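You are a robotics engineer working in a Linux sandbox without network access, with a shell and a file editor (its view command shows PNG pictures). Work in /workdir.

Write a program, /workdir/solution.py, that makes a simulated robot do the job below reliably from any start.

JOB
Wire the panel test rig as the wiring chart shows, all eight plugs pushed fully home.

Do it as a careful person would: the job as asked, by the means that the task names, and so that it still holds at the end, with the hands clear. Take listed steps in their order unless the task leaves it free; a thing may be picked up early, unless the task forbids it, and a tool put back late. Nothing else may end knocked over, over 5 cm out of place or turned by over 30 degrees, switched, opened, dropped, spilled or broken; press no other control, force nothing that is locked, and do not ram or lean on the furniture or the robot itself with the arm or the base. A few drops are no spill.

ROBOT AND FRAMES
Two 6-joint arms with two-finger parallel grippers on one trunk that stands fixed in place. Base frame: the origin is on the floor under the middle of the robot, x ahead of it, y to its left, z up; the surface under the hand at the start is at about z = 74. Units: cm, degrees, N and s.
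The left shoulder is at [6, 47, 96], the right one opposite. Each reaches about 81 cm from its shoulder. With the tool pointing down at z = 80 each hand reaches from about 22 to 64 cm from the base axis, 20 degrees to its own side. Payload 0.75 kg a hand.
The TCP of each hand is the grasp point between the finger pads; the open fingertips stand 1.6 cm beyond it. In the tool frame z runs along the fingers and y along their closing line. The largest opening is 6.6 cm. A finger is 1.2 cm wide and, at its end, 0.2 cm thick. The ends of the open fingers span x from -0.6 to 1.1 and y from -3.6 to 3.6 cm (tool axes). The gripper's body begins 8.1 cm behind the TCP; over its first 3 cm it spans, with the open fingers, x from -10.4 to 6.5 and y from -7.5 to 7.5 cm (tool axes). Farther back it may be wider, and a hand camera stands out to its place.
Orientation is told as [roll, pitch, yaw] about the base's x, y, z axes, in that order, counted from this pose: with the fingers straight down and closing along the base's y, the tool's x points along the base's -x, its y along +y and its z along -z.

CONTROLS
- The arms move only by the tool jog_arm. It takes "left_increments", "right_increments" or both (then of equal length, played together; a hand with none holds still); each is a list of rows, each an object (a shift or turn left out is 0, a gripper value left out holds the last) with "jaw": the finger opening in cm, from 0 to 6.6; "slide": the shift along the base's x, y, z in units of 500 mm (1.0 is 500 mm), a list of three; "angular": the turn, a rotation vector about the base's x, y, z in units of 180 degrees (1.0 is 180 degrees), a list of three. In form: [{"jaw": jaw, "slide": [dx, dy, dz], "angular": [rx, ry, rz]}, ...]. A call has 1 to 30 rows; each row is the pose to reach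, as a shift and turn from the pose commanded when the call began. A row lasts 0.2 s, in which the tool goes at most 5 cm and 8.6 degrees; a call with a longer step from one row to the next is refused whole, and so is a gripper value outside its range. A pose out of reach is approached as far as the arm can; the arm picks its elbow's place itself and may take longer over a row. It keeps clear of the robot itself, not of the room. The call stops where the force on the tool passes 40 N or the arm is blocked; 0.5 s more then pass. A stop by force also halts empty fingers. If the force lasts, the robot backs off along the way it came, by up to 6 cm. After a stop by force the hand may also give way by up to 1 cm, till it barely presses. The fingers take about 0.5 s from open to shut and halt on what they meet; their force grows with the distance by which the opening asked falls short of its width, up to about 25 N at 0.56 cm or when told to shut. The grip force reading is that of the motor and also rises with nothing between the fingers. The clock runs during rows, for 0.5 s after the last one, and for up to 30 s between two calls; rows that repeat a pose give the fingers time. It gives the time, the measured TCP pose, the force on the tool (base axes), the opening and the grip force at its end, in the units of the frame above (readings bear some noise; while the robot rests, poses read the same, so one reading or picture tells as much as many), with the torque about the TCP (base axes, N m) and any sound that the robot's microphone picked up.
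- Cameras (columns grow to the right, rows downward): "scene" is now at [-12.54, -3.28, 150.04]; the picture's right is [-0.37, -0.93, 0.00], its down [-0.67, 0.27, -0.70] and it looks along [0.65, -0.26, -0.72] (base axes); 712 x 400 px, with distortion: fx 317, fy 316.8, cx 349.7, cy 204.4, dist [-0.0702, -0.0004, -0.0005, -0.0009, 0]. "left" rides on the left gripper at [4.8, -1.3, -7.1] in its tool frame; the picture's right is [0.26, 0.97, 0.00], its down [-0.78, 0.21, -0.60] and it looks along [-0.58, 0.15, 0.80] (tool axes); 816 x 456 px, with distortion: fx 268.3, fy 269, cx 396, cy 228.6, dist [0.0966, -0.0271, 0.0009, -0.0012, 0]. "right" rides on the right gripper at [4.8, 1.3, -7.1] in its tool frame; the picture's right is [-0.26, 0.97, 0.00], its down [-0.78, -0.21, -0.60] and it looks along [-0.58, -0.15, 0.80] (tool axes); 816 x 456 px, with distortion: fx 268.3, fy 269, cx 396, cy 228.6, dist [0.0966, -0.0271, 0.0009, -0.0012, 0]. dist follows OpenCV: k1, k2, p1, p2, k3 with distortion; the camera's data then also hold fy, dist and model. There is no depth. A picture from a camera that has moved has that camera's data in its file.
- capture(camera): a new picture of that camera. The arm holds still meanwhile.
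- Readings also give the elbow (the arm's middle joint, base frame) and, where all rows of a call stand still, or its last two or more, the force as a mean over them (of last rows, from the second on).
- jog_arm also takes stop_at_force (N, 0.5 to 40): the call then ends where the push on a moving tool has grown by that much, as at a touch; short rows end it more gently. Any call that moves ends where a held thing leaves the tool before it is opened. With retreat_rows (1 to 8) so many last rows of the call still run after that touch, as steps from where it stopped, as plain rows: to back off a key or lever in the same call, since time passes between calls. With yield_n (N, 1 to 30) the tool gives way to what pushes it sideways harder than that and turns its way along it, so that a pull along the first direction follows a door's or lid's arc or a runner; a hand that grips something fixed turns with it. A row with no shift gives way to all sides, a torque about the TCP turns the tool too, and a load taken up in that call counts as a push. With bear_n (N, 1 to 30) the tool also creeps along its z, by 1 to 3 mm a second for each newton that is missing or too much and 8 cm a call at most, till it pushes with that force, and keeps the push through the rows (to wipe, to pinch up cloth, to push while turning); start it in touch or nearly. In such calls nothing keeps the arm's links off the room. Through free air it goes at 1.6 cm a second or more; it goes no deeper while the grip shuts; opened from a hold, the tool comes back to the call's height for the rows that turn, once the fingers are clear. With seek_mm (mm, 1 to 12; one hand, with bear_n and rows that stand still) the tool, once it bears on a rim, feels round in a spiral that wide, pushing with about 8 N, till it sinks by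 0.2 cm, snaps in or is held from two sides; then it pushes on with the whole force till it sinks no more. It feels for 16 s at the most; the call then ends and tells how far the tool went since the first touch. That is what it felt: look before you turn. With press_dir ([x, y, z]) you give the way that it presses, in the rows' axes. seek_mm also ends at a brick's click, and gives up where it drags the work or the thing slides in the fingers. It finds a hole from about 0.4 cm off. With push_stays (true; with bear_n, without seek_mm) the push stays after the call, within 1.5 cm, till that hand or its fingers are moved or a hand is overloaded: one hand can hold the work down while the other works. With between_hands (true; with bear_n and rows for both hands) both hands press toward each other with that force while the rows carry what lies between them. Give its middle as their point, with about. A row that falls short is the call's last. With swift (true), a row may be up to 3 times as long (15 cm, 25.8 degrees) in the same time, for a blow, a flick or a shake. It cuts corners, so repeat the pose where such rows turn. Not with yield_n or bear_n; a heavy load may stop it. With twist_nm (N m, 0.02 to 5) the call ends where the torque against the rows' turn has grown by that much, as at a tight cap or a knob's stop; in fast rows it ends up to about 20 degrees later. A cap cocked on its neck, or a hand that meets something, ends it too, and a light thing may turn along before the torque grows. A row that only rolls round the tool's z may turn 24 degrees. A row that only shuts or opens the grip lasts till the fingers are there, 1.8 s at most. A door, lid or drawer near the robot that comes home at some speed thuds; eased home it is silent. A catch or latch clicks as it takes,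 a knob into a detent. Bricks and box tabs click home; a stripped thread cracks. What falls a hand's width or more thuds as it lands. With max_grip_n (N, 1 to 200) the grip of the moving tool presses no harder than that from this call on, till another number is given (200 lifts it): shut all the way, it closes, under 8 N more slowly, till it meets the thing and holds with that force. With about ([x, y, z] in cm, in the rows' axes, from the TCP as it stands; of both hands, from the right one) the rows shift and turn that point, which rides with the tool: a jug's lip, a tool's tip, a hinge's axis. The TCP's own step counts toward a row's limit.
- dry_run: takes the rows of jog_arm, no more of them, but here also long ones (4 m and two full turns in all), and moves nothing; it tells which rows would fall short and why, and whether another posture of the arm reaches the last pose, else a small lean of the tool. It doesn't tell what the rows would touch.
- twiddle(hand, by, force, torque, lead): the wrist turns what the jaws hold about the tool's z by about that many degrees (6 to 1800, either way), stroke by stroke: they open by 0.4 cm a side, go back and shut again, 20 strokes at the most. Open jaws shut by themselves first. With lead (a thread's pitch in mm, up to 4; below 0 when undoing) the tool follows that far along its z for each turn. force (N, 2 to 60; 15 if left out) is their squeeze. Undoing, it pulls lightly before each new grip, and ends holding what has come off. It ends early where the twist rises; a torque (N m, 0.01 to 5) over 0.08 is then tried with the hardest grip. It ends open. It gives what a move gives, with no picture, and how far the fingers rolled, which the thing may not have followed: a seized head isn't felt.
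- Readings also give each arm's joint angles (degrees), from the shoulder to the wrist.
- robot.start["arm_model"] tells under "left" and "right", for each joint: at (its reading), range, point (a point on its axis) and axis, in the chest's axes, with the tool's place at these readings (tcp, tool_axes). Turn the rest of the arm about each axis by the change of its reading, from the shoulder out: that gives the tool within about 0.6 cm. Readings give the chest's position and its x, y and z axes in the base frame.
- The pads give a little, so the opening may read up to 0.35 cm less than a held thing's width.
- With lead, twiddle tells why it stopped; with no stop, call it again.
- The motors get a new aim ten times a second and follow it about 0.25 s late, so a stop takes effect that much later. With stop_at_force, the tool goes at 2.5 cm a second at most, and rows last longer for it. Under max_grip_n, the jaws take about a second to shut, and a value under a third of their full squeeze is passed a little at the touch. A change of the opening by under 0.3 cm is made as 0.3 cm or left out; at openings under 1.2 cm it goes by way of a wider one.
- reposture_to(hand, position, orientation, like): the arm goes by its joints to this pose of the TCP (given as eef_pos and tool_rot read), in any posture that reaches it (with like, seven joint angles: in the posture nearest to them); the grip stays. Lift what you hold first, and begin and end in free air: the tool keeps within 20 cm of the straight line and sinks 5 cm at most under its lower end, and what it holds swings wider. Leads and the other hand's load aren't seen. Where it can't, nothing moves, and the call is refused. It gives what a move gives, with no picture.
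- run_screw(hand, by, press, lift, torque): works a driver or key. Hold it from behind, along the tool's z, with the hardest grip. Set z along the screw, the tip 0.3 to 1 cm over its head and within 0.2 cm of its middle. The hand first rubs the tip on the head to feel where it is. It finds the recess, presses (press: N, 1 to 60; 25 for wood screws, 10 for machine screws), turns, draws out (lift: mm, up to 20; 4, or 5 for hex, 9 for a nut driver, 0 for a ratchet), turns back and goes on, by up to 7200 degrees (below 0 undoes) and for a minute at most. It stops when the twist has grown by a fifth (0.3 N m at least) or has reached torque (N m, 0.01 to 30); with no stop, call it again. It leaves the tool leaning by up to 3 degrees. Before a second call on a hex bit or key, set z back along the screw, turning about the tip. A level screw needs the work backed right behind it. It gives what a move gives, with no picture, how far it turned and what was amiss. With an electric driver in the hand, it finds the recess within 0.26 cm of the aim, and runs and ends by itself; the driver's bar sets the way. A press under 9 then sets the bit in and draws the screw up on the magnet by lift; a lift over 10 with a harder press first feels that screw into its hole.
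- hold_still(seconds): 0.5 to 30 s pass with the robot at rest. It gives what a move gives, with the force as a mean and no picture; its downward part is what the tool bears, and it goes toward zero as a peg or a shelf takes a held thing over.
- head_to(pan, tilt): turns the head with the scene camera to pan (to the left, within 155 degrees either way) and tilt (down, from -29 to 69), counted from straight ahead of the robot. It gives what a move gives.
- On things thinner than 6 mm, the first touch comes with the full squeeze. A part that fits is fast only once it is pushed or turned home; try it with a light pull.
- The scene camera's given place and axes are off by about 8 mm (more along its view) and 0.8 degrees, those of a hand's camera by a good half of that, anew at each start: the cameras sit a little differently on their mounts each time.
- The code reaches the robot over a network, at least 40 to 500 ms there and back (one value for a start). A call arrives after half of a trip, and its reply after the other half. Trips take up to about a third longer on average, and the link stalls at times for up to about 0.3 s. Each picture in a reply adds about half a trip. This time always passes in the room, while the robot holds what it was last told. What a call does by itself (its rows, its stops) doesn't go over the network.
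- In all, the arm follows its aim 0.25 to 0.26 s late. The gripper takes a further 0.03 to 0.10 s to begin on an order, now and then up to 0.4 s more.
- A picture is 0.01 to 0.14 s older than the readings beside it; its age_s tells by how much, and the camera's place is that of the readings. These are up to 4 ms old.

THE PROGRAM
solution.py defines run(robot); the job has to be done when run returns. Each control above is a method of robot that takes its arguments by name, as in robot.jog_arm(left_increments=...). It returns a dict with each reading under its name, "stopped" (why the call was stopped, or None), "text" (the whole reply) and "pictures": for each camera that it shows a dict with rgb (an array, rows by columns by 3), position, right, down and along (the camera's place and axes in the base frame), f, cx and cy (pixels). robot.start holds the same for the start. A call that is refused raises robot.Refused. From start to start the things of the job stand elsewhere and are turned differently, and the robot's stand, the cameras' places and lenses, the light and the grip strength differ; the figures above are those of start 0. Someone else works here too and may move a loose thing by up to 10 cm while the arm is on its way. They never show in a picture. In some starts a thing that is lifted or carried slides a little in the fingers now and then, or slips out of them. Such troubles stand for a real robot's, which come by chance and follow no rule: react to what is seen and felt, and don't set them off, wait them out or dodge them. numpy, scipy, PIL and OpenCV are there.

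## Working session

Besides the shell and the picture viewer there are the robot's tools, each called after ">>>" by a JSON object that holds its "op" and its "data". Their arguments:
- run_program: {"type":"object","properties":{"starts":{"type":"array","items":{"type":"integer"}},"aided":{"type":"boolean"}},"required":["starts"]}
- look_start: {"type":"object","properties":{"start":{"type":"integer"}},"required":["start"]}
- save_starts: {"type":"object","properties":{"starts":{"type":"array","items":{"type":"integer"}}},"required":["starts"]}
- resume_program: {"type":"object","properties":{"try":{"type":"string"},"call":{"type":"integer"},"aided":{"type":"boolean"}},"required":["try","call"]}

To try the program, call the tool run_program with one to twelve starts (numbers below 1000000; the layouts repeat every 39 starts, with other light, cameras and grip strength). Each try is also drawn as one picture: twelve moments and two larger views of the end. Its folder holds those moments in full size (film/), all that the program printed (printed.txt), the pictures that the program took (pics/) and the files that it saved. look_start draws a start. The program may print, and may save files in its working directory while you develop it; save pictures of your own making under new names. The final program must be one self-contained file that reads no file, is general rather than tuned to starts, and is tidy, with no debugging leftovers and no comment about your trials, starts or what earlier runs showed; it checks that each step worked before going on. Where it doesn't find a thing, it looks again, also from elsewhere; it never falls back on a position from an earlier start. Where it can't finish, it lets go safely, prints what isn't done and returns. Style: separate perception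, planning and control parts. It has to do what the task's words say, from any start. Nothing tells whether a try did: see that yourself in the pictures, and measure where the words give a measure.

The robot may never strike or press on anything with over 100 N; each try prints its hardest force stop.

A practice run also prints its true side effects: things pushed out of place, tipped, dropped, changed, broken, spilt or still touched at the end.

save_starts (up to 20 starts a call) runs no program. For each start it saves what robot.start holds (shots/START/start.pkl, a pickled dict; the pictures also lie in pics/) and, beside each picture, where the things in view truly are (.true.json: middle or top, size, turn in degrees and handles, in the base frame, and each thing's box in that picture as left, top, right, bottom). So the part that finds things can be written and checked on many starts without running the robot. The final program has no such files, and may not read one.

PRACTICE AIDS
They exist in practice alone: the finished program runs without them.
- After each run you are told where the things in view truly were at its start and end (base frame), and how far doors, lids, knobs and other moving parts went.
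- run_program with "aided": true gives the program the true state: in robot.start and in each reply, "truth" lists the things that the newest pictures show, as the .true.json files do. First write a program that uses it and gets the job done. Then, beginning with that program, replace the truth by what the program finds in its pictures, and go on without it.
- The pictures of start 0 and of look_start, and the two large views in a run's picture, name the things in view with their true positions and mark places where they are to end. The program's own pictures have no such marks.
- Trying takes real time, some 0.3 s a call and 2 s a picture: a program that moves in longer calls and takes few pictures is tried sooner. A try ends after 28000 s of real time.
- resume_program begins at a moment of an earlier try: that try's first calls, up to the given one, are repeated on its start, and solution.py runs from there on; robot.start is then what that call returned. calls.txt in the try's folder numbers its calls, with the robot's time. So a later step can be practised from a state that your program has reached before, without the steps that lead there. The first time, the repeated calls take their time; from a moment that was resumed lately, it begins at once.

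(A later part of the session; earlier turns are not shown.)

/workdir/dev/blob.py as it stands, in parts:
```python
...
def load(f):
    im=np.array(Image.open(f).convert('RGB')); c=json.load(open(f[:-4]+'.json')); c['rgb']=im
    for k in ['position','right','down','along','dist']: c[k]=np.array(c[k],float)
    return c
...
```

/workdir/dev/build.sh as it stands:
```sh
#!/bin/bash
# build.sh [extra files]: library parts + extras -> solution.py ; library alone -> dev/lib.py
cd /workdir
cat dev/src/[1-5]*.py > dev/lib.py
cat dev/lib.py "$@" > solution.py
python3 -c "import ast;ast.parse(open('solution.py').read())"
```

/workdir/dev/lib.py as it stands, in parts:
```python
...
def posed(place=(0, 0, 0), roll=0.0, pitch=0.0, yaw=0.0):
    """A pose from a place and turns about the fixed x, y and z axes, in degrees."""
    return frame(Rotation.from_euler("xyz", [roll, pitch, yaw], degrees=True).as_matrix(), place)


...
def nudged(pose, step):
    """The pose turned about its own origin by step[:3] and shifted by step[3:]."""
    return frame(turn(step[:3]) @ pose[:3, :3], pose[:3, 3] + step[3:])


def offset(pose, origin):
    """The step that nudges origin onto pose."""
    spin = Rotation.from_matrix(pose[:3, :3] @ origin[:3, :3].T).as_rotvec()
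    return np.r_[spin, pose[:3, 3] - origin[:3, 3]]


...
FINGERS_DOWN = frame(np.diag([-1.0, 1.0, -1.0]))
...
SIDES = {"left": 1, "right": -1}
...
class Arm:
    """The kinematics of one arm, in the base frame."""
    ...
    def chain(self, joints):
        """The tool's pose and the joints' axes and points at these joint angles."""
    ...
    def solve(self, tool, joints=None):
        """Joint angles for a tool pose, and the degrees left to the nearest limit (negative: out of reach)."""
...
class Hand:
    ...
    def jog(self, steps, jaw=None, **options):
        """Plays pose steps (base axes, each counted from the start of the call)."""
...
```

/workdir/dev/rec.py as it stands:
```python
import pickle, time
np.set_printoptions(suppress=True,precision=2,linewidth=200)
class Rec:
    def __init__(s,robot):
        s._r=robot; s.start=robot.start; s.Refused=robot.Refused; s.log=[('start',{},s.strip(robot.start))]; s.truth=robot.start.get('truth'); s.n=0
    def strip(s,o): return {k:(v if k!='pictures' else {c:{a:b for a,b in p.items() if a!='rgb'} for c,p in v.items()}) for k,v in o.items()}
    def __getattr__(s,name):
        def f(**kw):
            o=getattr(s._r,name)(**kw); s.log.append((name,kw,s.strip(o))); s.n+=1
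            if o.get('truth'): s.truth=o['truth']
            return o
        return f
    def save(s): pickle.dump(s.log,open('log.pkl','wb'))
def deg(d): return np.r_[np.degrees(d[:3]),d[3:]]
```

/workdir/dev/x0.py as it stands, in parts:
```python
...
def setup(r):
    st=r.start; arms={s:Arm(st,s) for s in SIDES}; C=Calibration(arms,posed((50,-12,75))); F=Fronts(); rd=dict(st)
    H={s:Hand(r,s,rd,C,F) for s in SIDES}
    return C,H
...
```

```bash
cd /workdir; cat > dev/x2.py <<'E'
def run(robot):
    r=Rec(robot)
    try:
        C,H=setup(r)
        for side,sg in SIDES.items():
            h=H[side]; A=h.arm; cmd=[h.tool]
            def go(qs,**kw):
                ts=[A.chain(q)[0] for q in qs]; o=h.jog([offset(t,cmd[0]) for t in ts],**kw); cmd[0]=ts[-1]; return o
            def to(T):
                q0=A.solve(cmd[0],h.joints)[0]; q1=A.solve(T,q0)[0]; n=int(max(np.linalg.norm(T[:3,3]-cmd[0][:3,3])/2,np.degrees(np.abs(q1-q0).max())/4))+2
                go([q0+(q1-q0)*s for s in np.r_[np.linspace(0,1,min(n,28)+1)[1:],1]]); return q1
            for p in [(48,18*sg,90),(38,30*sg,88)]:
                q=to(posed(p,pitch=-20)@FINGERS_DOWN); r.hold_still(seconds=1)
                d=np.radians([.12,.25,.25,.25,.25,.25])
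                for s in [1]*8+[-1]*14+[1]*12:
                    q=q+s*d; go([q,q])
                r.hold_still(seconds=1)
                for s in (1,-1,1,-1):
                    q=q+s*d*2; amp=d*5
                    go([q+amp*(1-i/14)*(-1)**i for i in range(15)]+[q])
                for s in (1,-1):
                    q=q+s*d*2
                    go([q+amp*(1-(i//2)/14)*(-1)**(i//2) for i in range(30)])
            to(posed((32,35*sg,100))@FINGERS_DOWN)
    finally: r.save()
E
dev/build.sh dev/rec.py dev/x0.py dev/x2.py
```

```text
(no output)
```

>>> {"op": "run_program", "data": {"starts": [37,3,11], "aided": true}}

```text
start 37: the program ran to its end; ended at 320 s after 174 calls; force stops 0; side effects: none; picture: runs/010_start37/film.png
truly, at the start (base frame, cm): blue signal lead middle [33.7, 19.5, 75.3]; blue plug middle [43.8, 24.0, 75.6], turned -90.0 degrees; blue plug middle [43.8, 15.0, 75.6], turned -90.0 degrees; red power lead middle [33.7, 1.5, 75.3]; red plug middle [43.9, 6.0, 75.6], turned -90.0 degrees; red plug middle [43.9, -3.0, 75.6], turned -90.0 degrees; white lamp lead middle [33.7, -16.5, 75.3]; white plug middle [43.8, -12.0, 75.6], turned -90.0 degrees; white plug middle [43.8, -21.0, 75.6], turned -90.0 degrees; yellow keypad lead middle [33.7, -34.5, 75.3]; yellow plug middle [44.1, -30.0, 75.6], turned -90.0 degrees; yellow plug middle [44.1, -39.0, 75.6], turned -90.0 degrees; panel test rig middle [42.8, -7.5, 78.3], turned -90.0 degrees; wiring chart middle [74.1, 1.4, 87.3], turned -79.0 degrees
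truly, at the end (base frame, cm): blue signal lead middle [33.7, 19.5, 75.3]; blue plug middle [43.8, 24.0, 75.6], turned -90.0 degrees; blue plug middle [43.8, 15.0, 75.6], turned -90.0 degrees; red power lead middle [33.7, 1.5, 75.3]; red plug middle [43.9, 6.0, 75.6], turned -90.0 degrees; red plug middle [43.9, -3.0, 75.6], turned -90.0 degrees; white lamp lead middle [33.7, -16.5, 75.3]; white plug middle [43.8, -12.0, 75.6], turned -90.0 degrees; white plug middle [43.8, -21.0, 75.6], turned -90.0 degrees; yellow keypad lead middle [33.7, -34.5, 75.3]; yellow plug middle [44.1, -30.0, 75.6], turned -90.0 degrees; yellow plug middle [44.1, -39.0, 75.6], turned -90.0 degrees; panel test rig middle [42.8, -7.5, 78.3], turned -90.0 degrees

start 3: the program ran to its end; ended at 300 s after 174 calls; force stops 0; side effects: none; picture: runs/010_start3/film.png
truly, at the start (base frame, cm): blue signal lead middle [38.7, 4.5, 75.3]; blue plug middle [48.8, 9.0, 75.6], turned -90.0 degrees; blue plug middle [48.8, 0.0, 75.6], turned -90.0 degrees; red power lead middle [38.7, -13.5, 75.3]; red plug middle [48.9, -9.0, 75.6], turned -90.0 degrees; red plug middle [48.9, -18.0, 75.6], turned -90.0 degrees; white lamp lead middle [38.7, -31.5, 75.3]; white plug middle [48.8, -27.0, 75.6], turned -90.0 degrees; white plug middle [48.8, -36.0, 75.6], turned -90.0 degrees; yellow keypad lead middle [38.7, -49.5, 75.3]; yellow plug middle [49.1, -45.0, 75.6], turned -90.0 degrees; yellow plug middle [49.1, -54.0, 75.6], turned -90.0 degrees; panel test rig middle [47.8, -22.5, 78.3], turned -90.0 degrees
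truly, at the end (base frame, cm): blue signal lead middle [38.7, 4.5, 75.3]; blue plug middle [48.8, 9.0, 75.6], turned -90.0 degrees; blue plug middle [48.8, 0.0, 75.6], turned -90.0 degrees; red power lead middle [38.7, -13.5, 75.3]; red plug middle [48.9, -18.0, 75.6], turned -90.0 degrees; white lamp lead middle [38.7, -31.5, 75.3]; white plug middle [48.8, -27.0, 75.6], turned -90.0 degrees; white plug middle [48.8, -36.0, 75.6], turned -90.0 degrees; yellow keypad lead middle [38.7, -49.5, 75.3]; yellow plug middle [49.1, -45.0, 75.6], turned -90.0 degrees; yellow plug middle [49.1, -54.0, 75.6], turned -90.0 degrees; panel test rig middle [47.8, -22.5, 78.3], turned -90.0 degrees

start 11: the program ran to its end; ended at 288 s after 174 calls; force stops 0; side effects: none; picture: runs/010_start11/film.png
truly, at the start (base frame, cm): blue signal lead middle [23.7, 14.5, 75.3]; blue plug middle [33.8, 19.0, 75.6], turned -90.0 degrees; blue plug middle [33.8, 10.0, 75.6], turned -90.0 degrees; red power lead middle [23.7, -3.5, 75.3]; red plug middle [33.9, 1.0, 75.6], turned -90.0 degrees; red plug middle [33.9, -8.0, 75.6], turned -90.0 degrees; white lamp lead middle [23.7, -21.5, 75.3]; white plug middle [33.8, -17.0, 75.6], turned -90.0 degrees; white plug middle [33.8, -26.0, 75.6], turned -90.0 degrees; yellow keypad lead middle [23.7, -39.5, 75.3]; yellow plug middle [34.1, -35.0, 75.6], turned -90.0 degrees; yellow plug middle [34.1, -44.0, 75.6], turned -90.0 degrees; panel test rig middle [32.8, -12.5, 78.3], turned -90.0 degrees; wiring chart middle [60.8, -21.2, 87.3], turned -92.0 degrees
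truly, at the end (base frame, cm): blue signal lead middle [23.7, 14.5, 75.3]; blue plug middle [33.8, 19.0, 75.6], turned -90.0 degrees; blue plug middle [33.8, 10.0, 75.6], turned -90.0 degrees; red power lead middle [23.7, -3.5, 75.3]; red plug middle [33.9, 1.0, 75.6], turned -90.0 degrees; red plug middle [33.9, -8.0, 75.6], turned -90.0 degrees; white lamp lead middle [23.7, -21.5, 75.3]; white plug middle [33.8, -17.0, 75.6], turned -90.0 degrees; white plug middle [33.8, -26.0, 75.6], turned -90.0 degrees; yellow keypad lead middle [23.7, -39.5, 75.3]; yellow plug middle [34.1, -35.0, 75.6], turned -90.0 degrees; yellow plug middle [34.1, -44.0, 75.6], turned -90.0 degrees; panel test rig middle [32.8, -12.5, 78.3], turned -90.0 degrees; wiring chart middle [60.8, -21.2, 87.3], turned -92.0 degrees
```

```bash
cd /workdir; python3 -c "import matplotlib; print(matplotlib.__version__)"; cat > dev/plot.py <<'E'
import numpy as np, cv2
def panel(series,w=270,h=200,title='',xy=False):
    im=np.full((h,w,3),255,np.uint8); cols=[(200,0,0),(0,0,220),(0,150,0),(0,0,0),(0,150,200)]
    P=[np.array(s,float) if xy else np.c_[np.arange(len(s)),s] for s in series]; A=np.concatenate(P); lo,hi=A.min(0),A.max(0)+1e-9
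    f=lambda p: np.c_[10+(p[:,0]-lo[0])/(hi[0]-lo[0])*(w-20),h-15-(p[:,1]-lo[1])/(hi[1]-lo[1])*(h-35)].astype(np.int32)
    if lo[1]<0<hi[1]: cv2.polylines(im,[f(np.array([[lo[0],0],[hi[0],0]]))],False,(200,200,200))
    for p,c in zip(P,cols*5):
        cv2.polylines(im,[f(p)],False,c,1,cv2.LINE_AA)
        for q in f(p): cv2.circle(im,tuple(map(int,q)),1,c,-1)
    cv2.putText(im,f'{title} y[{lo[1]:.2f},{hi[1]:.2f}]',(3,12),0,.4,(0,0,0)); cv2.putText(im,f'x[{lo[0]:.2f},{hi[0]:.2f}]',(3,h-3),0,.35,(0,0,0)); cv2.rectangle(im,(0,0),(w-1,h-1),(180,180,180))
    return im
def grid(ims,c,out='view/a.png'):
    ims=ims+[0*ims[0]]*(-len(ims)%c); cv2.imwrite(out,np.vstack([np.hstack(ims[i:i+c]) for i in range(0,len(ims),c)]))
E
cat > dev/t7.py <<'E'
import sys,glob,pickle,time; sys.path.insert(0,'dev')
from lib import *
from plot import *
np.set_printoptions(suppress=True,precision=2,linewidth=220,sign=' ',floatmode='fixed')
def series(run,h):
    log=pickle.load(open(run+'/log.pkl','rb')); st=log[0][2]; A=Arm(st,h)
    tool=lambda o: posed(o[h+'_eef_pos'],*o[h+'_tool_rot'])@FINGERS_DOWN
    cmd=tool(st); S=[]
    for i,(n,kw,o) in enumerate(log):
        if n=='jog_arm' and h+'_increments' in kw:
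            r=kw[h+'_increments'][-1]; cmd=nudged(cmd,np.r_[np.array(r['angular'])*np.pi,np.array(r['slide'])*50])
        else: continue
        q=np.radians(o[h+'_joint angles'])[A.used]; qa,_=A.solve(tool(o),q); qc,m=A.solve(cmd,q); T,ax,pt=A.chain(qa)
        tau=-(np.c_[ax,np.cross(ax,T[:3,3]-pt)/100]@np.r_[o[h+'_moment'],o[h+'_force']])
        S.append((np.degrees(qc),np.degrees(qa),tau,len(kw[h+'_increments'])))
    return [np.array(a) for a in zip(*S)]
if __name__=='__main__':
    ims=[]
    for run,h,k in [('runs/010_start37','right',0),('runs/010_start37','left',1),('runs/010_start3','right',0),('runs/010_start11','left',0)]:
        qc,qa,tau,n=series(run,h); s=slice(41*k,41*k+41)
        ims+=[panel([qc[s,j]-qc[s,j][0],qa[s,j]-qc[s,j][0]],title=f'j{j+1}') for j in range(6)]
        ims+=[panel([np.c_[(qc-qa)[s,j],tau[s,j]]],title=f'tau/e j{j+1}',xy=True) for j in range(6)]
    grid(ims,6)
E
python3 dev/t7.py
```

```text
Traceback (most recent call last):
  File "<string>", line 1, in <module>
    import matplotlib; print(matplotlib.__version__)
    ^^^^^^^^^^^^^^^^^
ModuleNotFoundError: No module named 'matplotlib'
```

View /workdir/view/a.png

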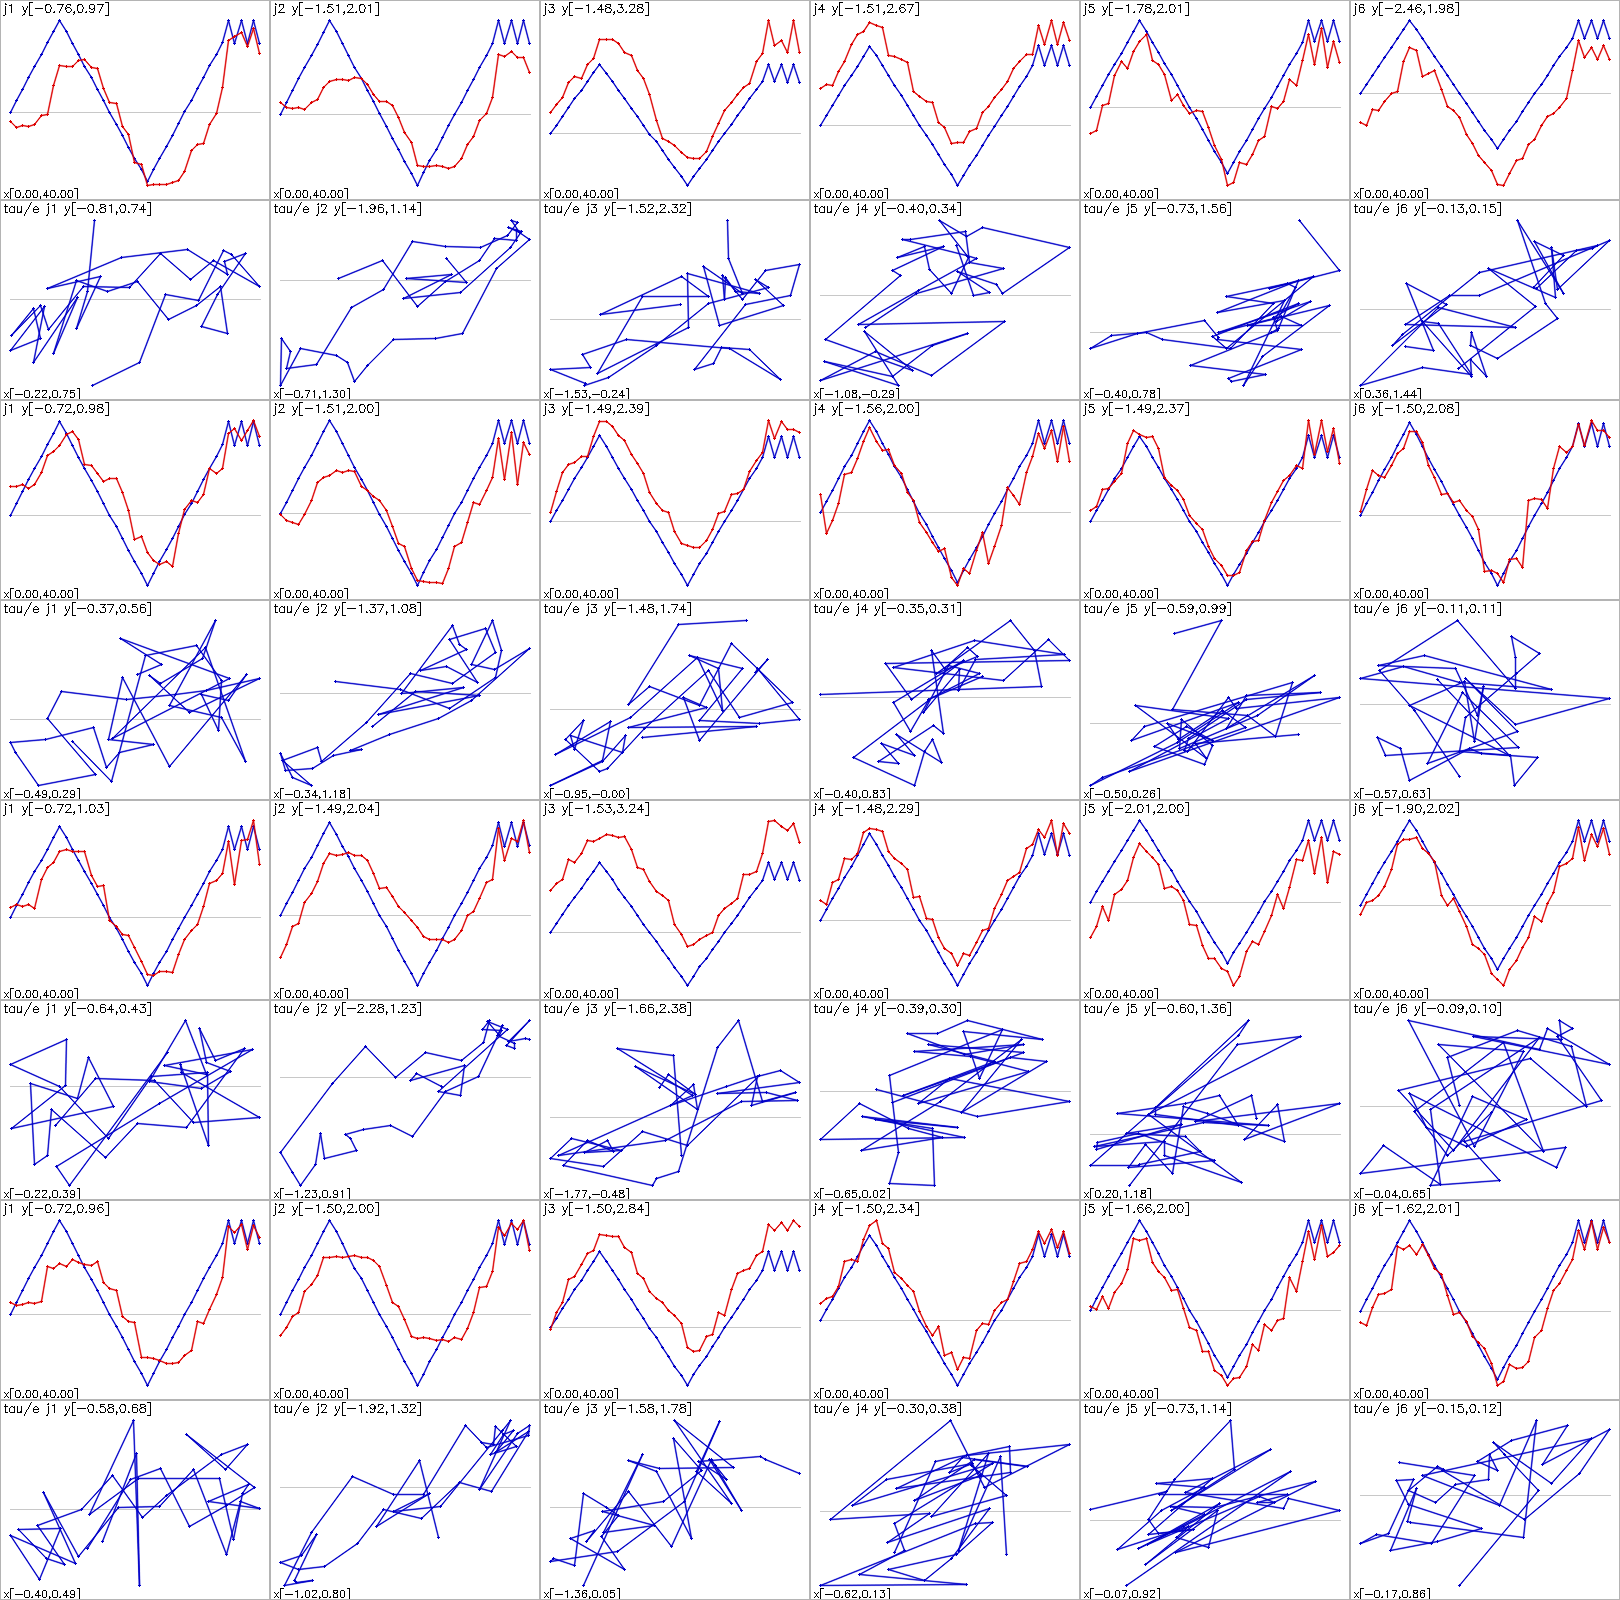

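```bash
cd /workdir; cat > dev/t8.py <<'E'
from t7 import *
for run,h,k in [('runs/010_start3','right',0),('runs/010_start37','left',1)]:
    qc,qa,tau,n=series(run,h); log=pickle.load(open(run+'/log.pkl','rb')); A=Arm(log[0][2],h)
    for i in range(41*k+1,41*k+41):
        c=offset(A.chain(np.radians(qc[i]))[0],A.chain(np.radians(qc[i-1]))[0]); a=offset(A.chain(np.radians(qa[i]))[0],A.chain(np.radians(qa[i-1]))[0]); e=offset(A.chain(np.radians(qc[i]))[0],A.chain(np.radians(qa[i]))[0])
        print(n[i],qa[i]-qa[i-1],qc[i]-qa[i],tau[i],e[3:],np.degrees(e[:3]))
    print()
for i,(n,kw,o) in enumerate(log):
    if n=='hold_still':
        for h in SIDES: print(np.array(o[h+'_eef_pos'])-log[i-1][2][h+'_eef_pos'],np.array(o[h+'_joint angles'])-log[i-1][2][h+'_joint angles'],o[h+'_force'],log[i-1][2][h+'_force'])
print(log[5][2]['text'])
E
cd dev; sed -i "s#'runs/#'../runs/#g" t8.py; python3 t8.py
```

```text
2 [ 0.02  0.28  0.21 -0.10  0.27  0.29] [-0.01  0.87 -1.16 -0.11  0.83  0.20] [ 0.05  0.83  1.04  0.17  0.47  0.06] [ 0.25  0.10 -0.17] [-0.41  0.28 -0.36]
2 [-0.02  0.40  0.11  0.50  0.47  0.06] [ 0.13  0.72 -1.02 -0.36  0.61  0.39] [ 0.04  0.77  0.56  0.20  0.15  0.09] [ 0.23  0.17 -0.09] [-0.37 -0.02 -0.23]
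2 [ 0.03  0.06  0.57  0.06 -0.33  0.11] [ 0.23  0.91 -1.33 -0.18  1.18  0.54] [-0.24  1.23  1.23  0.13  0.37  0.07] [ 0.13  0.22 -0.13] [-0.52  0.37 -0.48]
2 [-0.04  0.45 -0.07  0.49  0.62  0.21] [ 0.39  0.71 -1.01 -0.43  0.81  0.58] [-0.20  0.69  0.18 -0.02 -0.06  0.00] [ 0.07  0.29 -0.09] [-0.50  0.06 -0.17]
2 [ 0.31  0.18  0.27 -0.04  0.12  0.40] [ 0.20  0.77 -1.03 -0.14  0.93  0.43] [ 0.09  0.63  0.81  0.14  0.35  0.06] [ 0.08  0.18 -0.16] [-0.47  0.34 -0.36]
2 [ 0.12  0.25  0.37  0.16  0.22  0.61] [ 0.20  0.77 -1.15 -0.05  0.96  0.06] [ 0.15  0.72  0.28  0.13 -0.09  0.02] [ 0.11  0.23 -0.10] [-0.45  0.33 -0.06]
2 [ 0.05  0.39 -0.04  0.47  0.55  0.10] [ 0.26  0.63 -0.86 -0.27  0.66  0.21] [-0.39  0.90  0.74 -0.09  0.24 -0.05] [ 0.08  0.22 -0.11] [-0.45  0.11  0.04]
2 [ 0.12  0.21  0.09  0.09  0.34  0.01] [ 0.26  0.67 -0.69 -0.11  0.56  0.45] [ 0.09  1.11  1.03  0.22  0.33  0.08] [-0.01  0.21 -0.23] [-0.35  0.28 -0.24]
2 [ 0.01 -0.04  0.11 -0.03 -0.20  0.05] [ 0.13  0.46 -1.06 -0.33  0.52  0.15] [ 0.06  0.03 -0.68 -0.04 -0.47 -0.00] [ 0.29  0.24  0.15] [-0.17 -0.30  0.02]
2 [-0.02  0.02 -0.01 -0.04 -0.14 -0.28] [ 0.02  0.19 -1.29 -0.54  0.42  0.18] [-0.34 -0.30 -0.36 -0.25 -0.13 -0.09] [ 0.55  0.27  0.54] [ 0.10 -0.88  0.00]
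2 [-0.00  0.05 -0.07 -0.46 -0.18 -0.10] [-0.10 -0.10 -1.49 -0.32  0.35  0.02] [-0.00 -1.25 -1.20 -0.19 -0.40 -0.05] [ 0.69  0.34  0.88] [ 0.56 -1.17 -0.05]
2 [ 0.00 -0.06  0.02 -0.16 -0.59 -0.19] [-0.22 -0.29 -1.77 -0.41  0.69 -0.04] [ 0.14 -1.02 -1.00 -0.16 -0.31 -0.08] [ 0.83  0.26  1.18] [ 0.54 -1.35 -0.15]
2 [-0.26 -0.02 -0.36 -0.12  0.05 -0.82] [-0.08 -0.52 -1.66 -0.54  0.39  0.52] [ 0.31 -1.09 -0.53 -0.05  0.00 -0.05] [ 0.83  0.38  1.36] [ 0.90 -1.73 -0.43]
2 [-0.12 -0.09 -0.51 -0.14 -0.09 -0.23] [-0.08 -0.68 -1.40 -0.65  0.23  0.50] [ 0.00 -1.21 -0.82 -0.20 -0.10 -0.07] [ 0.78  0.31  1.38] [ 0.86 -1.82 -0.33]
2 [ 0.01 -0.29 -0.06 -0.63 -0.25  0.15] [-0.21 -0.63 -1.59 -0.26  0.22  0.09] [-0.28 -1.30 -0.87 -0.19 -0.18  0.02] [ 0.84  0.35  1.44] [ 1.11 -1.72 -0.24]
2 [-0.37 -0.31 -0.37  0.02 -0.58 -0.30] [ 0.03 -0.58 -1.47 -0.54  0.56  0.14] [-0.13 -1.54 -0.56 -0.10  0.12 -0.03] [ 0.63  0.33  1.33] [ 0.58 -1.51 -0.01]
2 [-0.06  0.02 -0.28 -0.50 -0.03 -0.36] [-0.03 -0.85 -1.44 -0.28  0.34  0.25] [ 0.19 -1.71 -0.83 -0.15  0.01 -0.05] [ 0.67  0.39  1.57] [ 1.10 -1.71 -0.23]
2 [-0.09 -0.21 -0.12 -0.03 -0.48 -0.42] [-0.05 -0.89 -1.57 -0.50  0.57  0.42] [-0.08 -1.18 -0.58 -0.12 -0.03 -0.02] [ 0.72  0.31  1.68] [ 0.95 -1.81 -0.39]
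2 [-0.01 -0.21 -0.13 -0.40 -0.31 -0.11] [-0.17 -0.93 -1.70 -0.35  0.63  0.27] [ 0.02 -1.83 -1.18 -0.15 -0.20  0.01] [ 0.78  0.28  1.79] [ 1.07 -1.81 -0.44]
2 [-0.13 -0.12 -0.71 -0.25 -0.01 -0.14] [-0.16 -1.06 -1.24 -0.34  0.39  0.15] [-0.51 -2.28 -1.66 -0.39 -0.36 -0.09] [ 0.64  0.19  1.67] [ 0.99 -1.72 -0.27]
2 [-0.15 -0.18 -0.27 -0.13 -0.24 -0.44] [-0.13 -1.13 -1.22 -0.46  0.39  0.34] [-0.45 -2.02 -1.51 -0.38 -0.37 -0.09] [ 0.63  0.18  1.74] [ 1.01 -1.83 -0.37]
2 [-0.13 -0.14 -0.37 -0.27 -0.06 -0.16] [-0.12 -1.23 -1.10 -0.44  0.20  0.25] [-0.15 -1.59 -1.33 -0.26 -0.37 -0.04] [ 0.61  0.19  1.80] [ 1.11 -1.94 -0.23]
2 [-0.01 -0.20  0.06  0.27 -0.34 -0.13] [ 0.02 -0.79 -0.91 -0.47  0.78  0.62] [-0.46 -0.12  1.70  0.07  1.18  0.01] [ 0.32  0.06  1.21] [ 0.43 -1.04 -0.60]
2 [ 0.04 -0.06  0.17 -0.05  0.20  0.38] [ 0.09 -0.50 -0.80 -0.16  0.82  0.50] [-0.24  0.68  2.38  0.26  1.36  0.09] [ 0.16  0.11  0.86] [ 0.32 -0.53 -0.53]
2 [ 0.00  0.00  0.12  0.31  0.62  0.21] [ 0.21 -0.24 -0.67 -0.23  0.46  0.54] [-0.27  0.01  0.38  0.06  0.32  0.09] [ 0.13  0.23  0.59] [ 0.30 -0.52 -0.33]
2 [-0.02  0.00  0.08  0.28  0.25  0.29] [ 0.35  0.01 -0.51 -0.27  0.46  0.51] [ 0.25  0.53  0.60  0.25  0.24  0.10] [-0.02  0.26  0.27] [-0.01 -0.22 -0.14]
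2 [ 0.19 -0.06  0.48  0.04 -0.08  0.25] [ 0.28  0.32 -0.73 -0.06  0.78  0.51] [ 0.17  0.37  0.30  0.22  0.10  0.08] [-0.02  0.22  0.08] [-0.14  0.18 -0.37]
2 [ 0.16  0.06  0.22  0.44  0.32  0.50] [ 0.24  0.51 -0.70 -0.26  0.71  0.27] [ 0.38  0.75  1.00  0.30  0.46  0.08] [ 0.02  0.15 -0.09] [-0.46  0.18 -0.08]
2 [ 0.10  0.19  0.13  0.33  0.38 -0.12] [ 0.26  0.56 -0.58 -0.34  0.57  0.65] [ 0.16  1.23  1.15  0.24  0.37  0.05] [ 0.00  0.14 -0.19] [-0.41  0.18 -0.35]
2 [ 0.06  0.31  0.15  0.33  0.52  0.42] [ 0.32  0.50 -0.48 -0.42  0.31  0.47] [ 0.10  1.03  0.86  0.25  0.25  0.09] [ 0.01  0.20 -0.17] [-0.37 -0.02 -0.03]
2 [ 0.19  0.08  0.68  0.09 -0.35  0.28] [ 0.25  0.67 -0.90 -0.26  0.90  0.45] [-0.01  1.02  0.59  0.16  0.11  0.07] [ 0.05  0.16 -0.13] [-0.52  0.27 -0.28]
2 [ 0.24  0.27 -0.00  0.09  0.51  0.61] [ 0.12  0.64 -0.65 -0.11  0.64  0.09] [ 0.03  0.91  0.61  0.20  0.14  0.10] [ 0.03  0.08 -0.24] [-0.49  0.36 -0.07]
2 [ 0.03  0.35  0.09  0.54  0.68  0.07] [ 0.21  0.54 -0.49 -0.40  0.22  0.27] [ 0.43  1.20  0.41  0.17 -0.14 -0.05] [ 0.08  0.15 -0.19] [-0.38 -0.05  0.07]
2 [ 0.07  0.07  0.54  0.09 -0.03  0.12] [ 0.26  0.72 -0.78 -0.25  0.49  0.41] [ 0.08  1.03  0.39  0.15 -0.08  0.07] [ 0.07  0.23 -0.21] [-0.36  0.13 -0.13]
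16 [ 0.34  1.08  0.90  0.35  0.50  0.74] [ 0.16  0.12 -1.17 -0.09  0.49  0.17] [ 0.14 -0.29 -0.56  0.08 -0.25  0.07] [ 0.33  0.39  0.49] [ 0.31 -0.53 -0.07]
16 [-0.45 -0.69  0.05 -0.20 -0.80 -0.79] [ 0.37  0.31 -1.72 -0.39  0.79  0.47] [ 0.24 -0.38 -0.94 -0.05 -0.57 -0.05] [ 0.43  0.59  0.63] [ 0.20 -0.78 -0.07]
16 [ 0.46  0.48 -0.19  0.41  0.86  0.61] [ 0.14  0.35 -1.04 -0.31  0.43  0.35] [-0.11  0.25  0.52  0.05  0.23  0.08] [ 0.31  0.29  0.24] [ 0.02 -0.43 -0.14]
16 [ 0.01 -0.05 -0.10 -0.81 -1.09 -0.27] [-0.10 -0.12 -1.42  0.02  1.03  0.11] [-0.52 -0.05  1.69 -0.04  1.17 -0.01] [ 0.45  0.20  0.80] [ 0.30 -0.48 -0.44]
30 [ 0.21  0.45  0.21  0.74  0.75  0.42] [-0.07 -0.06 -1.13 -0.23  0.78  0.20] [-0.64  0.09  1.50 -0.10  1.07 -0.06] [ 0.42  0.14  0.62] [ 0.12 -0.53 -0.32]
30 [-0.48 -0.70 -0.55 -0.22 -0.07 -0.62] [ 0.16  0.15 -1.09 -0.50  0.36  0.32] [ 0.22 -0.19 -0.93  0.01 -0.60 -0.01] [ 0.40  0.32  0.46] [ 0.10 -0.78  0.00]

2 [-0.00 -0.14  0.51 -0.85  0.10  0.47] [-0.17  0.39 -0.46  0.69 -0.10 -0.31] [-0.35  0.06  1.66  0.04  0.99 -0.01] [ 0.18 -0.16 -0.04] [-0.45  0.18  0.31]
2 [ 0.02 -0.05  0.44  0.28  0.40  0.42] [-0.07  0.69 -0.65  0.66 -0.25 -0.47] [ 0.36 -0.23  0.09  0.19  0.13  0.05] [ 0.25 -0.30 -0.12] [-0.41  0.16 -0.01]
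2 [-0.04 -0.03  0.17  0.37  0.02 -0.13] [ 0.09  0.97 -0.57  0.54 -0.02 -0.10] [ 0.41  0.23  0.45  0.31  0.08  0.11] [ 0.09 -0.26 -0.34] [-0.10  0.55  0.16]
2 [ 0.04  0.21  0.07  0.61  0.17 -0.03] [ 0.17  1.01 -0.38  0.18  0.07  0.18] [ 0.22  0.62  0.07  0.09 -0.12  0.02] [-0.01 -0.16 -0.44] [ 0.23  0.63  0.13]
2 [ 0.13  0.30  0.13  0.05  0.20  0.25] [ 0.16  0.95 -0.26  0.38  0.12  0.18] [-0.07  1.08  1.28  0.16  0.40  0.06] [-0.11 -0.12 -0.48] [ 0.19  0.80  0.29]
2 [ 0.17  0.38  0.02  0.30  0.70  0.27] [ 0.11  0.83 -0.03  0.33 -0.33  0.16] [ 0.14  0.43  0.14  0.20 -0.03  0.09] [-0.10 -0.12 -0.48] [-0.03  0.57  0.19]
2 [ 0.04  0.11  0.45  0.37  0.29  0.11] [ 0.19  0.97 -0.23  0.21 -0.37  0.29] [ 0.10  0.34 -0.15  0.12 -0.17  0.07] [-0.01 -0.22 -0.46] [-0.05  0.44  0.15]
2 [ 0.06  0.04  0.37  0.31 -0.08  0.36] [ 0.25  1.18 -0.35  0.15 -0.04  0.18] [ 0.25  0.65  0.76  0.19  0.21  0.04] [-0.06 -0.18 -0.54] [ 0.31  0.71  0.02]
2 [ 0.12  0.11 -0.01 -0.31 -0.06 -0.01] [ 0.01  0.83 -0.59  0.21 -0.23 -0.06] [-0.27 -0.11 -0.38 -0.15 -0.18 -0.02] [ 0.23 -0.24 -0.22] [-0.14  0.13  0.02]
2 [ 0.03 -0.05 -0.11 -0.20  0.02 -0.22] [-0.14  0.62 -0.73  0.16 -0.50 -0.09] [ 0.24 -0.38 -1.16 -0.11 -0.59 -0.06] [ 0.45 -0.30 -0.02] [-0.49 -0.34  0.05]
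2 [-0.08  0.04 -0.22  0.03 -0.29 -0.51] [-0.19  0.33 -0.76 -0.11 -0.46  0.15] [-0.12 -0.62 -1.21 -0.26 -0.51 -0.07] [ 0.55 -0.27  0.19] [-0.55 -0.71  0.16]
2 [-0.26 -0.02 -0.12 -0.35 -0.68 -0.27] [-0.04  0.09 -0.89 -0.01 -0.02  0.17] [-0.14 -0.85 -0.60 -0.26 -0.03 -0.11] [ 0.51 -0.32  0.36] [-0.51 -0.68  0.19]
2 [-0.01 -0.32 -0.32 -0.16 -0.18 -0.36] [-0.15  0.16 -0.82 -0.10 -0.09  0.28] [-0.19 -0.83 -0.23 -0.18  0.13 -0.07] [ 0.51 -0.23  0.30] [-0.47 -0.65  0.34]
2 [-0.08 -0.08 -0.21 -0.42 -0.12  0.02] [-0.19 -0.01 -0.85  0.07 -0.23  0.01] [-0.27 -0.92 -0.78 -0.23 -0.16 -0.07] [ 0.57 -0.29  0.43] [-0.70 -0.83  0.19]
2 [-0.08 -0.12 -0.24 -0.16 -0.21 -0.19] [-0.23 -0.14 -0.87 -0.02 -0.26 -0.04] [-0.05 -1.12 -0.52 -0.15  0.00 -0.06] [ 0.63 -0.28  0.53] [-0.73 -1.02  0.11]
2 [ 0.03 -0.09 -0.44 -0.48 -0.39  0.05] [-0.38 -0.30 -0.68  0.20 -0.13 -0.33] [-0.12 -1.15 -0.84 -0.26 -0.16 -0.10] [ 0.52 -0.12  0.53] [-0.66 -0.80  0.17]
2 [-0.01 -0.22 -0.26 -0.21 -0.17 -0.21] [-0.49 -0.34 -0.66  0.16 -0.20 -0.37] [-0.13 -0.90 -0.51 -0.17 -0.02 -0.06] [ 0.57 -0.07  0.55] [-0.67 -0.89  0.19]
2 [-0.14 -0.33 -0.16 -0.22 -0.15 -0.13] [-0.48 -0.26 -0.75  0.12 -0.30 -0.48] [-0.19 -1.25 -1.02 -0.22 -0.22 -0.04] [ 0.63 -0.12  0.57] [-0.68 -0.99  0.02]
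2 [-0.19 -0.37 -0.05 -0.19 -0.40 -0.29] [-0.40 -0.15 -0.95  0.07 -0.15 -0.45] [-0.37 -1.37 -1.48 -0.35 -0.39 -0.07] [ 0.67 -0.17  0.60] [-0.59 -0.98 -0.01]
2 [-0.30 -0.07 -0.45  0.07 -0.27 -0.90] [-0.23 -0.32 -0.75 -0.23 -0.13  0.19] [-0.31 -1.01 -1.00 -0.24 -0.21 -0.06] [ 0.56 -0.16  0.62] [-0.60 -1.07  0.23]
2 [ 0.03 -0.46 -0.28 -0.62 -0.16  0.02] [-0.38 -0.11 -0.72  0.14 -0.22 -0.08] [ 0.00 -0.82 -0.23 -0.01  0.04  0.02] [ 0.53 -0.12  0.47] [-0.67 -0.77  0.33]
2 [-0.16 -0.27 -0.04 -0.17 -0.24 -0.07] [-0.33 -0.09 -0.93  0.05 -0.22 -0.24] [ 0.16 -1.02 -0.88 -0.14 -0.24 -0.08] [ 0.64 -0.20  0.58] [-0.65 -0.98  0.08]
2 [-0.08 -0.01 -0.04  0.35  0.00 -0.19] [-0.13  0.19 -0.64 -0.03  0.01  0.19] [ 0.11 -0.44 -0.16 -0.02  0.08 -0.04] [ 0.36 -0.13  0.22] [-0.29 -0.38  0.29]
2 [-0.03 -0.02 -0.00 -0.10  0.07  0.51] [ 0.03  0.46 -0.39  0.31  0.19 -0.06] [ 0.14  0.28  1.00  0.15  0.46  0.04] [ 0.07 -0.12 -0.12] [-0.02  0.32  0.16]
2 [ 0.02 -0.00  0.16  0.51  0.52  0.01] [ 0.12  0.71 -0.30  0.05 -0.08  0.18] [ 0.16  0.14 -0.03 -0.01 -0.05 -0.03] [ 0.06 -0.16 -0.29] [ 0.07  0.32  0.05]
2 [-0.05 -0.01  0.27  0.37  0.19 -0.20] [ 0.29  0.97 -0.31 -0.07 -0.02  0.63] [ 0.23  0.61  0.79  0.13  0.27  0.01] [-0.01 -0.21 -0.45] [ 0.17  0.51  0.24]
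2 [ 0.34  0.31  0.36 -0.66  0.02  1.46] [ 0.07  0.91 -0.42  0.83  0.20 -0.57] [ 0.04  0.96  1.06  0.15  0.30  0.04] [-0.05 -0.18 -0.42] [ 0.08  0.90 -0.03]
2 [ 0.25  0.47  0.04  0.36  0.48  0.04] [-0.06  0.69 -0.22  0.73 -0.02 -0.36] [ 0.24  0.79  0.81  0.23  0.23  0.05] [-0.04 -0.10 -0.36] [-0.09  0.69  0.17]
2 [ 0.09  0.08  0.42  0.47  0.43 -0.02] [-0.02  0.86 -0.38  0.51 -0.20 -0.09] [ 0.20  0.15 -0.22  0.07 -0.14  0.03] [ 0.09 -0.18 -0.36] [-0.16  0.48  0.21]
2 [-0.02  0.44  0.02  0.80  0.26 -0.20] [ 0.11  0.67 -0.15 -0.04 -0.21  0.35] [ 0.34  0.39 -0.27  0.12 -0.25  0.02] [ 0.02 -0.11 -0.32] [ 0.06  0.27  0.14]
2 [ 0.08  0.41  0.10 -0.15  0.24  0.86] [ 0.15  0.51 -0.00  0.36 -0.20 -0.26] [ 0.56  0.33 -0.20  0.23 -0.26  0.07] [-0.12 -0.14 -0.32] [-0.00  0.45 -0.21]
2 [ 0.26 -0.03  0.41 -0.20  0.13  0.48] [ 0.01  0.79 -0.16  0.81 -0.08 -0.48] [ 0.07  0.64  0.79  0.17  0.25  0.05] [-0.12 -0.13 -0.44] [-0.05  0.82  0.04]
2 [-0.04  0.29  0.26  0.69  0.22 -0.13] [ 0.17  0.75 -0.17  0.37 -0.05 -0.11] [ 0.01  0.73  0.72  0.15  0.14  0.05] [-0.10 -0.15 -0.39] [ 0.10  0.60 -0.04]
2 [ 0.04  0.29  0.20  0.33 -0.06  0.14] [ 0.25  0.71 -0.13  0.29  0.26 -0.01] [-0.24  1.01  0.98  0.03  0.25 -0.01] [-0.20 -0.08 -0.40] [ 0.35  0.78 -0.00]
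16 [ 0.37  0.82  0.75  0.50  1.14  0.47] [ 0.12  0.40 -0.38  0.29 -0.37  0.02] [ 0.41 -0.00 -0.60  0.11 -0.45  0.03] [ 0.17 -0.31 -0.06] [-0.44 -0.12  0.02]
16 [ 0.05 -0.88 -0.44 -0.32 -0.80 -0.46] [-0.17  0.78 -0.44  0.11 -0.08 -0.02] [-0.11  0.08  0.23 -0.06  0.05 -0.05] [ 0.19 -0.04 -0.26] [ 0.07  0.27  0.21]
16 [-0.12  1.01  0.41  0.38  0.79  0.55] [ 0.20  0.26 -0.36  0.23 -0.36 -0.07] [ 0.23 -0.32  0.04  0.13  0.17  0.03] [ 0.16 -0.34  0.01] [-0.43 -0.22 -0.18]
16 [ 0.10 -1.11 -0.20 -0.66 -0.73 -0.24] [-0.15  0.87 -0.65  0.39 -0.14 -0.33] [ 0.45 -0.04 -0.36  0.10 -0.33 -0.00] [ 0.26 -0.18 -0.23] [-0.12  0.27  0.06]
30 [ 0.11  0.89  0.01  0.76  0.54  0.01] [-0.02  0.49 -0.17  0.14 -0.18  0.15] [ 0.31  0.02 -0.34 -0.01 -0.19 -0.07] [ 0.05 -0.07 -0.21] [-0.06  0.20  0.22]
30 [-0.17 -0.24 -0.07 -0.76 -0.81 -0.15] [-0.09  0.23 -0.60  0.40  0.14 -0.20] [ 0.25 -0.50 -0.55  0.08 -0.10  0.03] [ 0.24 -0.18  0.11] [-0.30 -0.04  0.20]

[ 0.02 -0.03  0.02] [ 0.10  0.00  0.00 -0.10  0.00  0.00  0.00] [-3.2, 4.0, 1.1] [-4.0, 3.8, 0.7]
[ 0.00  0.01  0.00] [-0.10  0.00  0.00  0.00  0.00  0.00  0.00] [-1.2, -1.0, -0.8] [-0.8, -0.7, -0.5]
[-0.02  0.00 -0.04] [ 0.00  0.00  0.00  0.00  0.00  0.00  0.00] [0.5, 1.1, 1.3] [-0.3, 0.6, 2.3]
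[ 0.00  0.00  0.00] [ 0.00  0.00  0.00  0.00  0.00  0.00  0.00] [-0.9, -0.7, -1.3] [0.1, -0.3, 0.3]
[-0.01  0.02 -0.01] [ 0.00  0.00  0.00  0.00  0.00  0.00  0.00] [3.2, -3.1, -1.5] [4.2, -3.0, -0.5]
[ 0.00  0.00  0.00] [ 0.00  0.00  0.00  0.00  0.00  0.00  0.00] [-0.2, 0.8, 1.2] [0.1, 0.0, -0.4]
[-0.07 -0.04 -0.04] [ 0.00  0.00  0.00  0.00  0.20  0.00 -0.30] [0.4, -1.0, 1.0] [0.1, -0.9, 2.7]
[ 0.00  0.00  0.00] [ 0.00  0.00  0.00  0.00  0.00  0.00  0.00] [0.1, 0.4, -0.4] [0.3, 0.2, -0.4]
[ 0.01  0.00  0.03] [ 0.00 -0.10  0.00  0.00  0.00  0.00  0.00] [-0.4, -1.5, -1.6] [0.7, -1.2, -1.8]
[ 0.00 -0.02  0.01] [ 0.00 -0.10  0.00  0.10  0.00 -0.10  0.00] [5.5, 5.0, -1.3] [5.9, 6.3, -0.9]
[ 0.00  0.00  0.01] [ 0.00  0.00  0.00  0.00  0.00  0.00 -0.10] [0.3, -0.8, -0.8] [0.5, -0.8, -1.1]
[-0.12  0.05 -0.10] [ 0.10  0.10  0.00  0.00  0.30  0.10  0.00] [-0.5, -0.5, 0.8] [-1.1, -2.1, 1.5]
[ 0.00  0.00  0.00] [ 0.00  0.00  0.00  0.00  0.00  0.00  0.00] [1.3, -0.1, -0.2] [1.0, -1.1, -0.4]
[-0.01 -0.03  0.00] [ 0.00  0.00  0.00  0.00  0.00  0.00  0.00] [2.5, 1.3, -1.2] [4.1, 3.1, -1.3]
[ 0.00  0.00  0.00] [ 0.00  0.00  0.00  0.00  0.00  0.00  0.00] [0.0, 0.5, 0.4] [-0.3, -0.2, 0.3]
[-0.03 -0.01 -0.03] [ 0.00  0.00  0.00  0.10  0.00  0.00  0.00] [1.7, -0.4, 1.4] [1.9, 0.2, 2.2]
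time: 9.1
left_eef_pos: [47.12, 18.41, 88.98]
left_tool_rot: [0.7, -18.3, 0.4]
left_force: [-0.1, 1.4, 1.5]
left_moment: [-0.06, -0.01, -0.05]
left_finger_gap: 6.6
left_grip_force: 0.0
left_joint angles: [39.7, 25.0, 0.0, 90.1, -15.5, 52.2, 48.4]
left_elbow: [19.91, 35.49, 120.69]
right_eef_pos: [34.89, -3.96, 99.46]
right_tool_rot: [-1.0, 1.0, 0.4]
right_force: [-0.4, -1.7, -0.7]
right_moment: [-0.04, -0.02, 0.0]
right_finger_gap: 6.6
right_grip_force: 0.0
right_joint angles: [56.0, 36.0, 0.0, 48.9, 0.2, 96.6, 55.6]
right_elbow: [18.51, -28.39, 116.78]
left joints allow a turn about the tool's z of: [220.0, -120.0]
chest position: [-0.0, -0.0, 96.01]
chest axes: [[1.0, 0.0, 0.0], [0.0, 1.0, 0.0], [0.0, 0.0, 1.0]]
```

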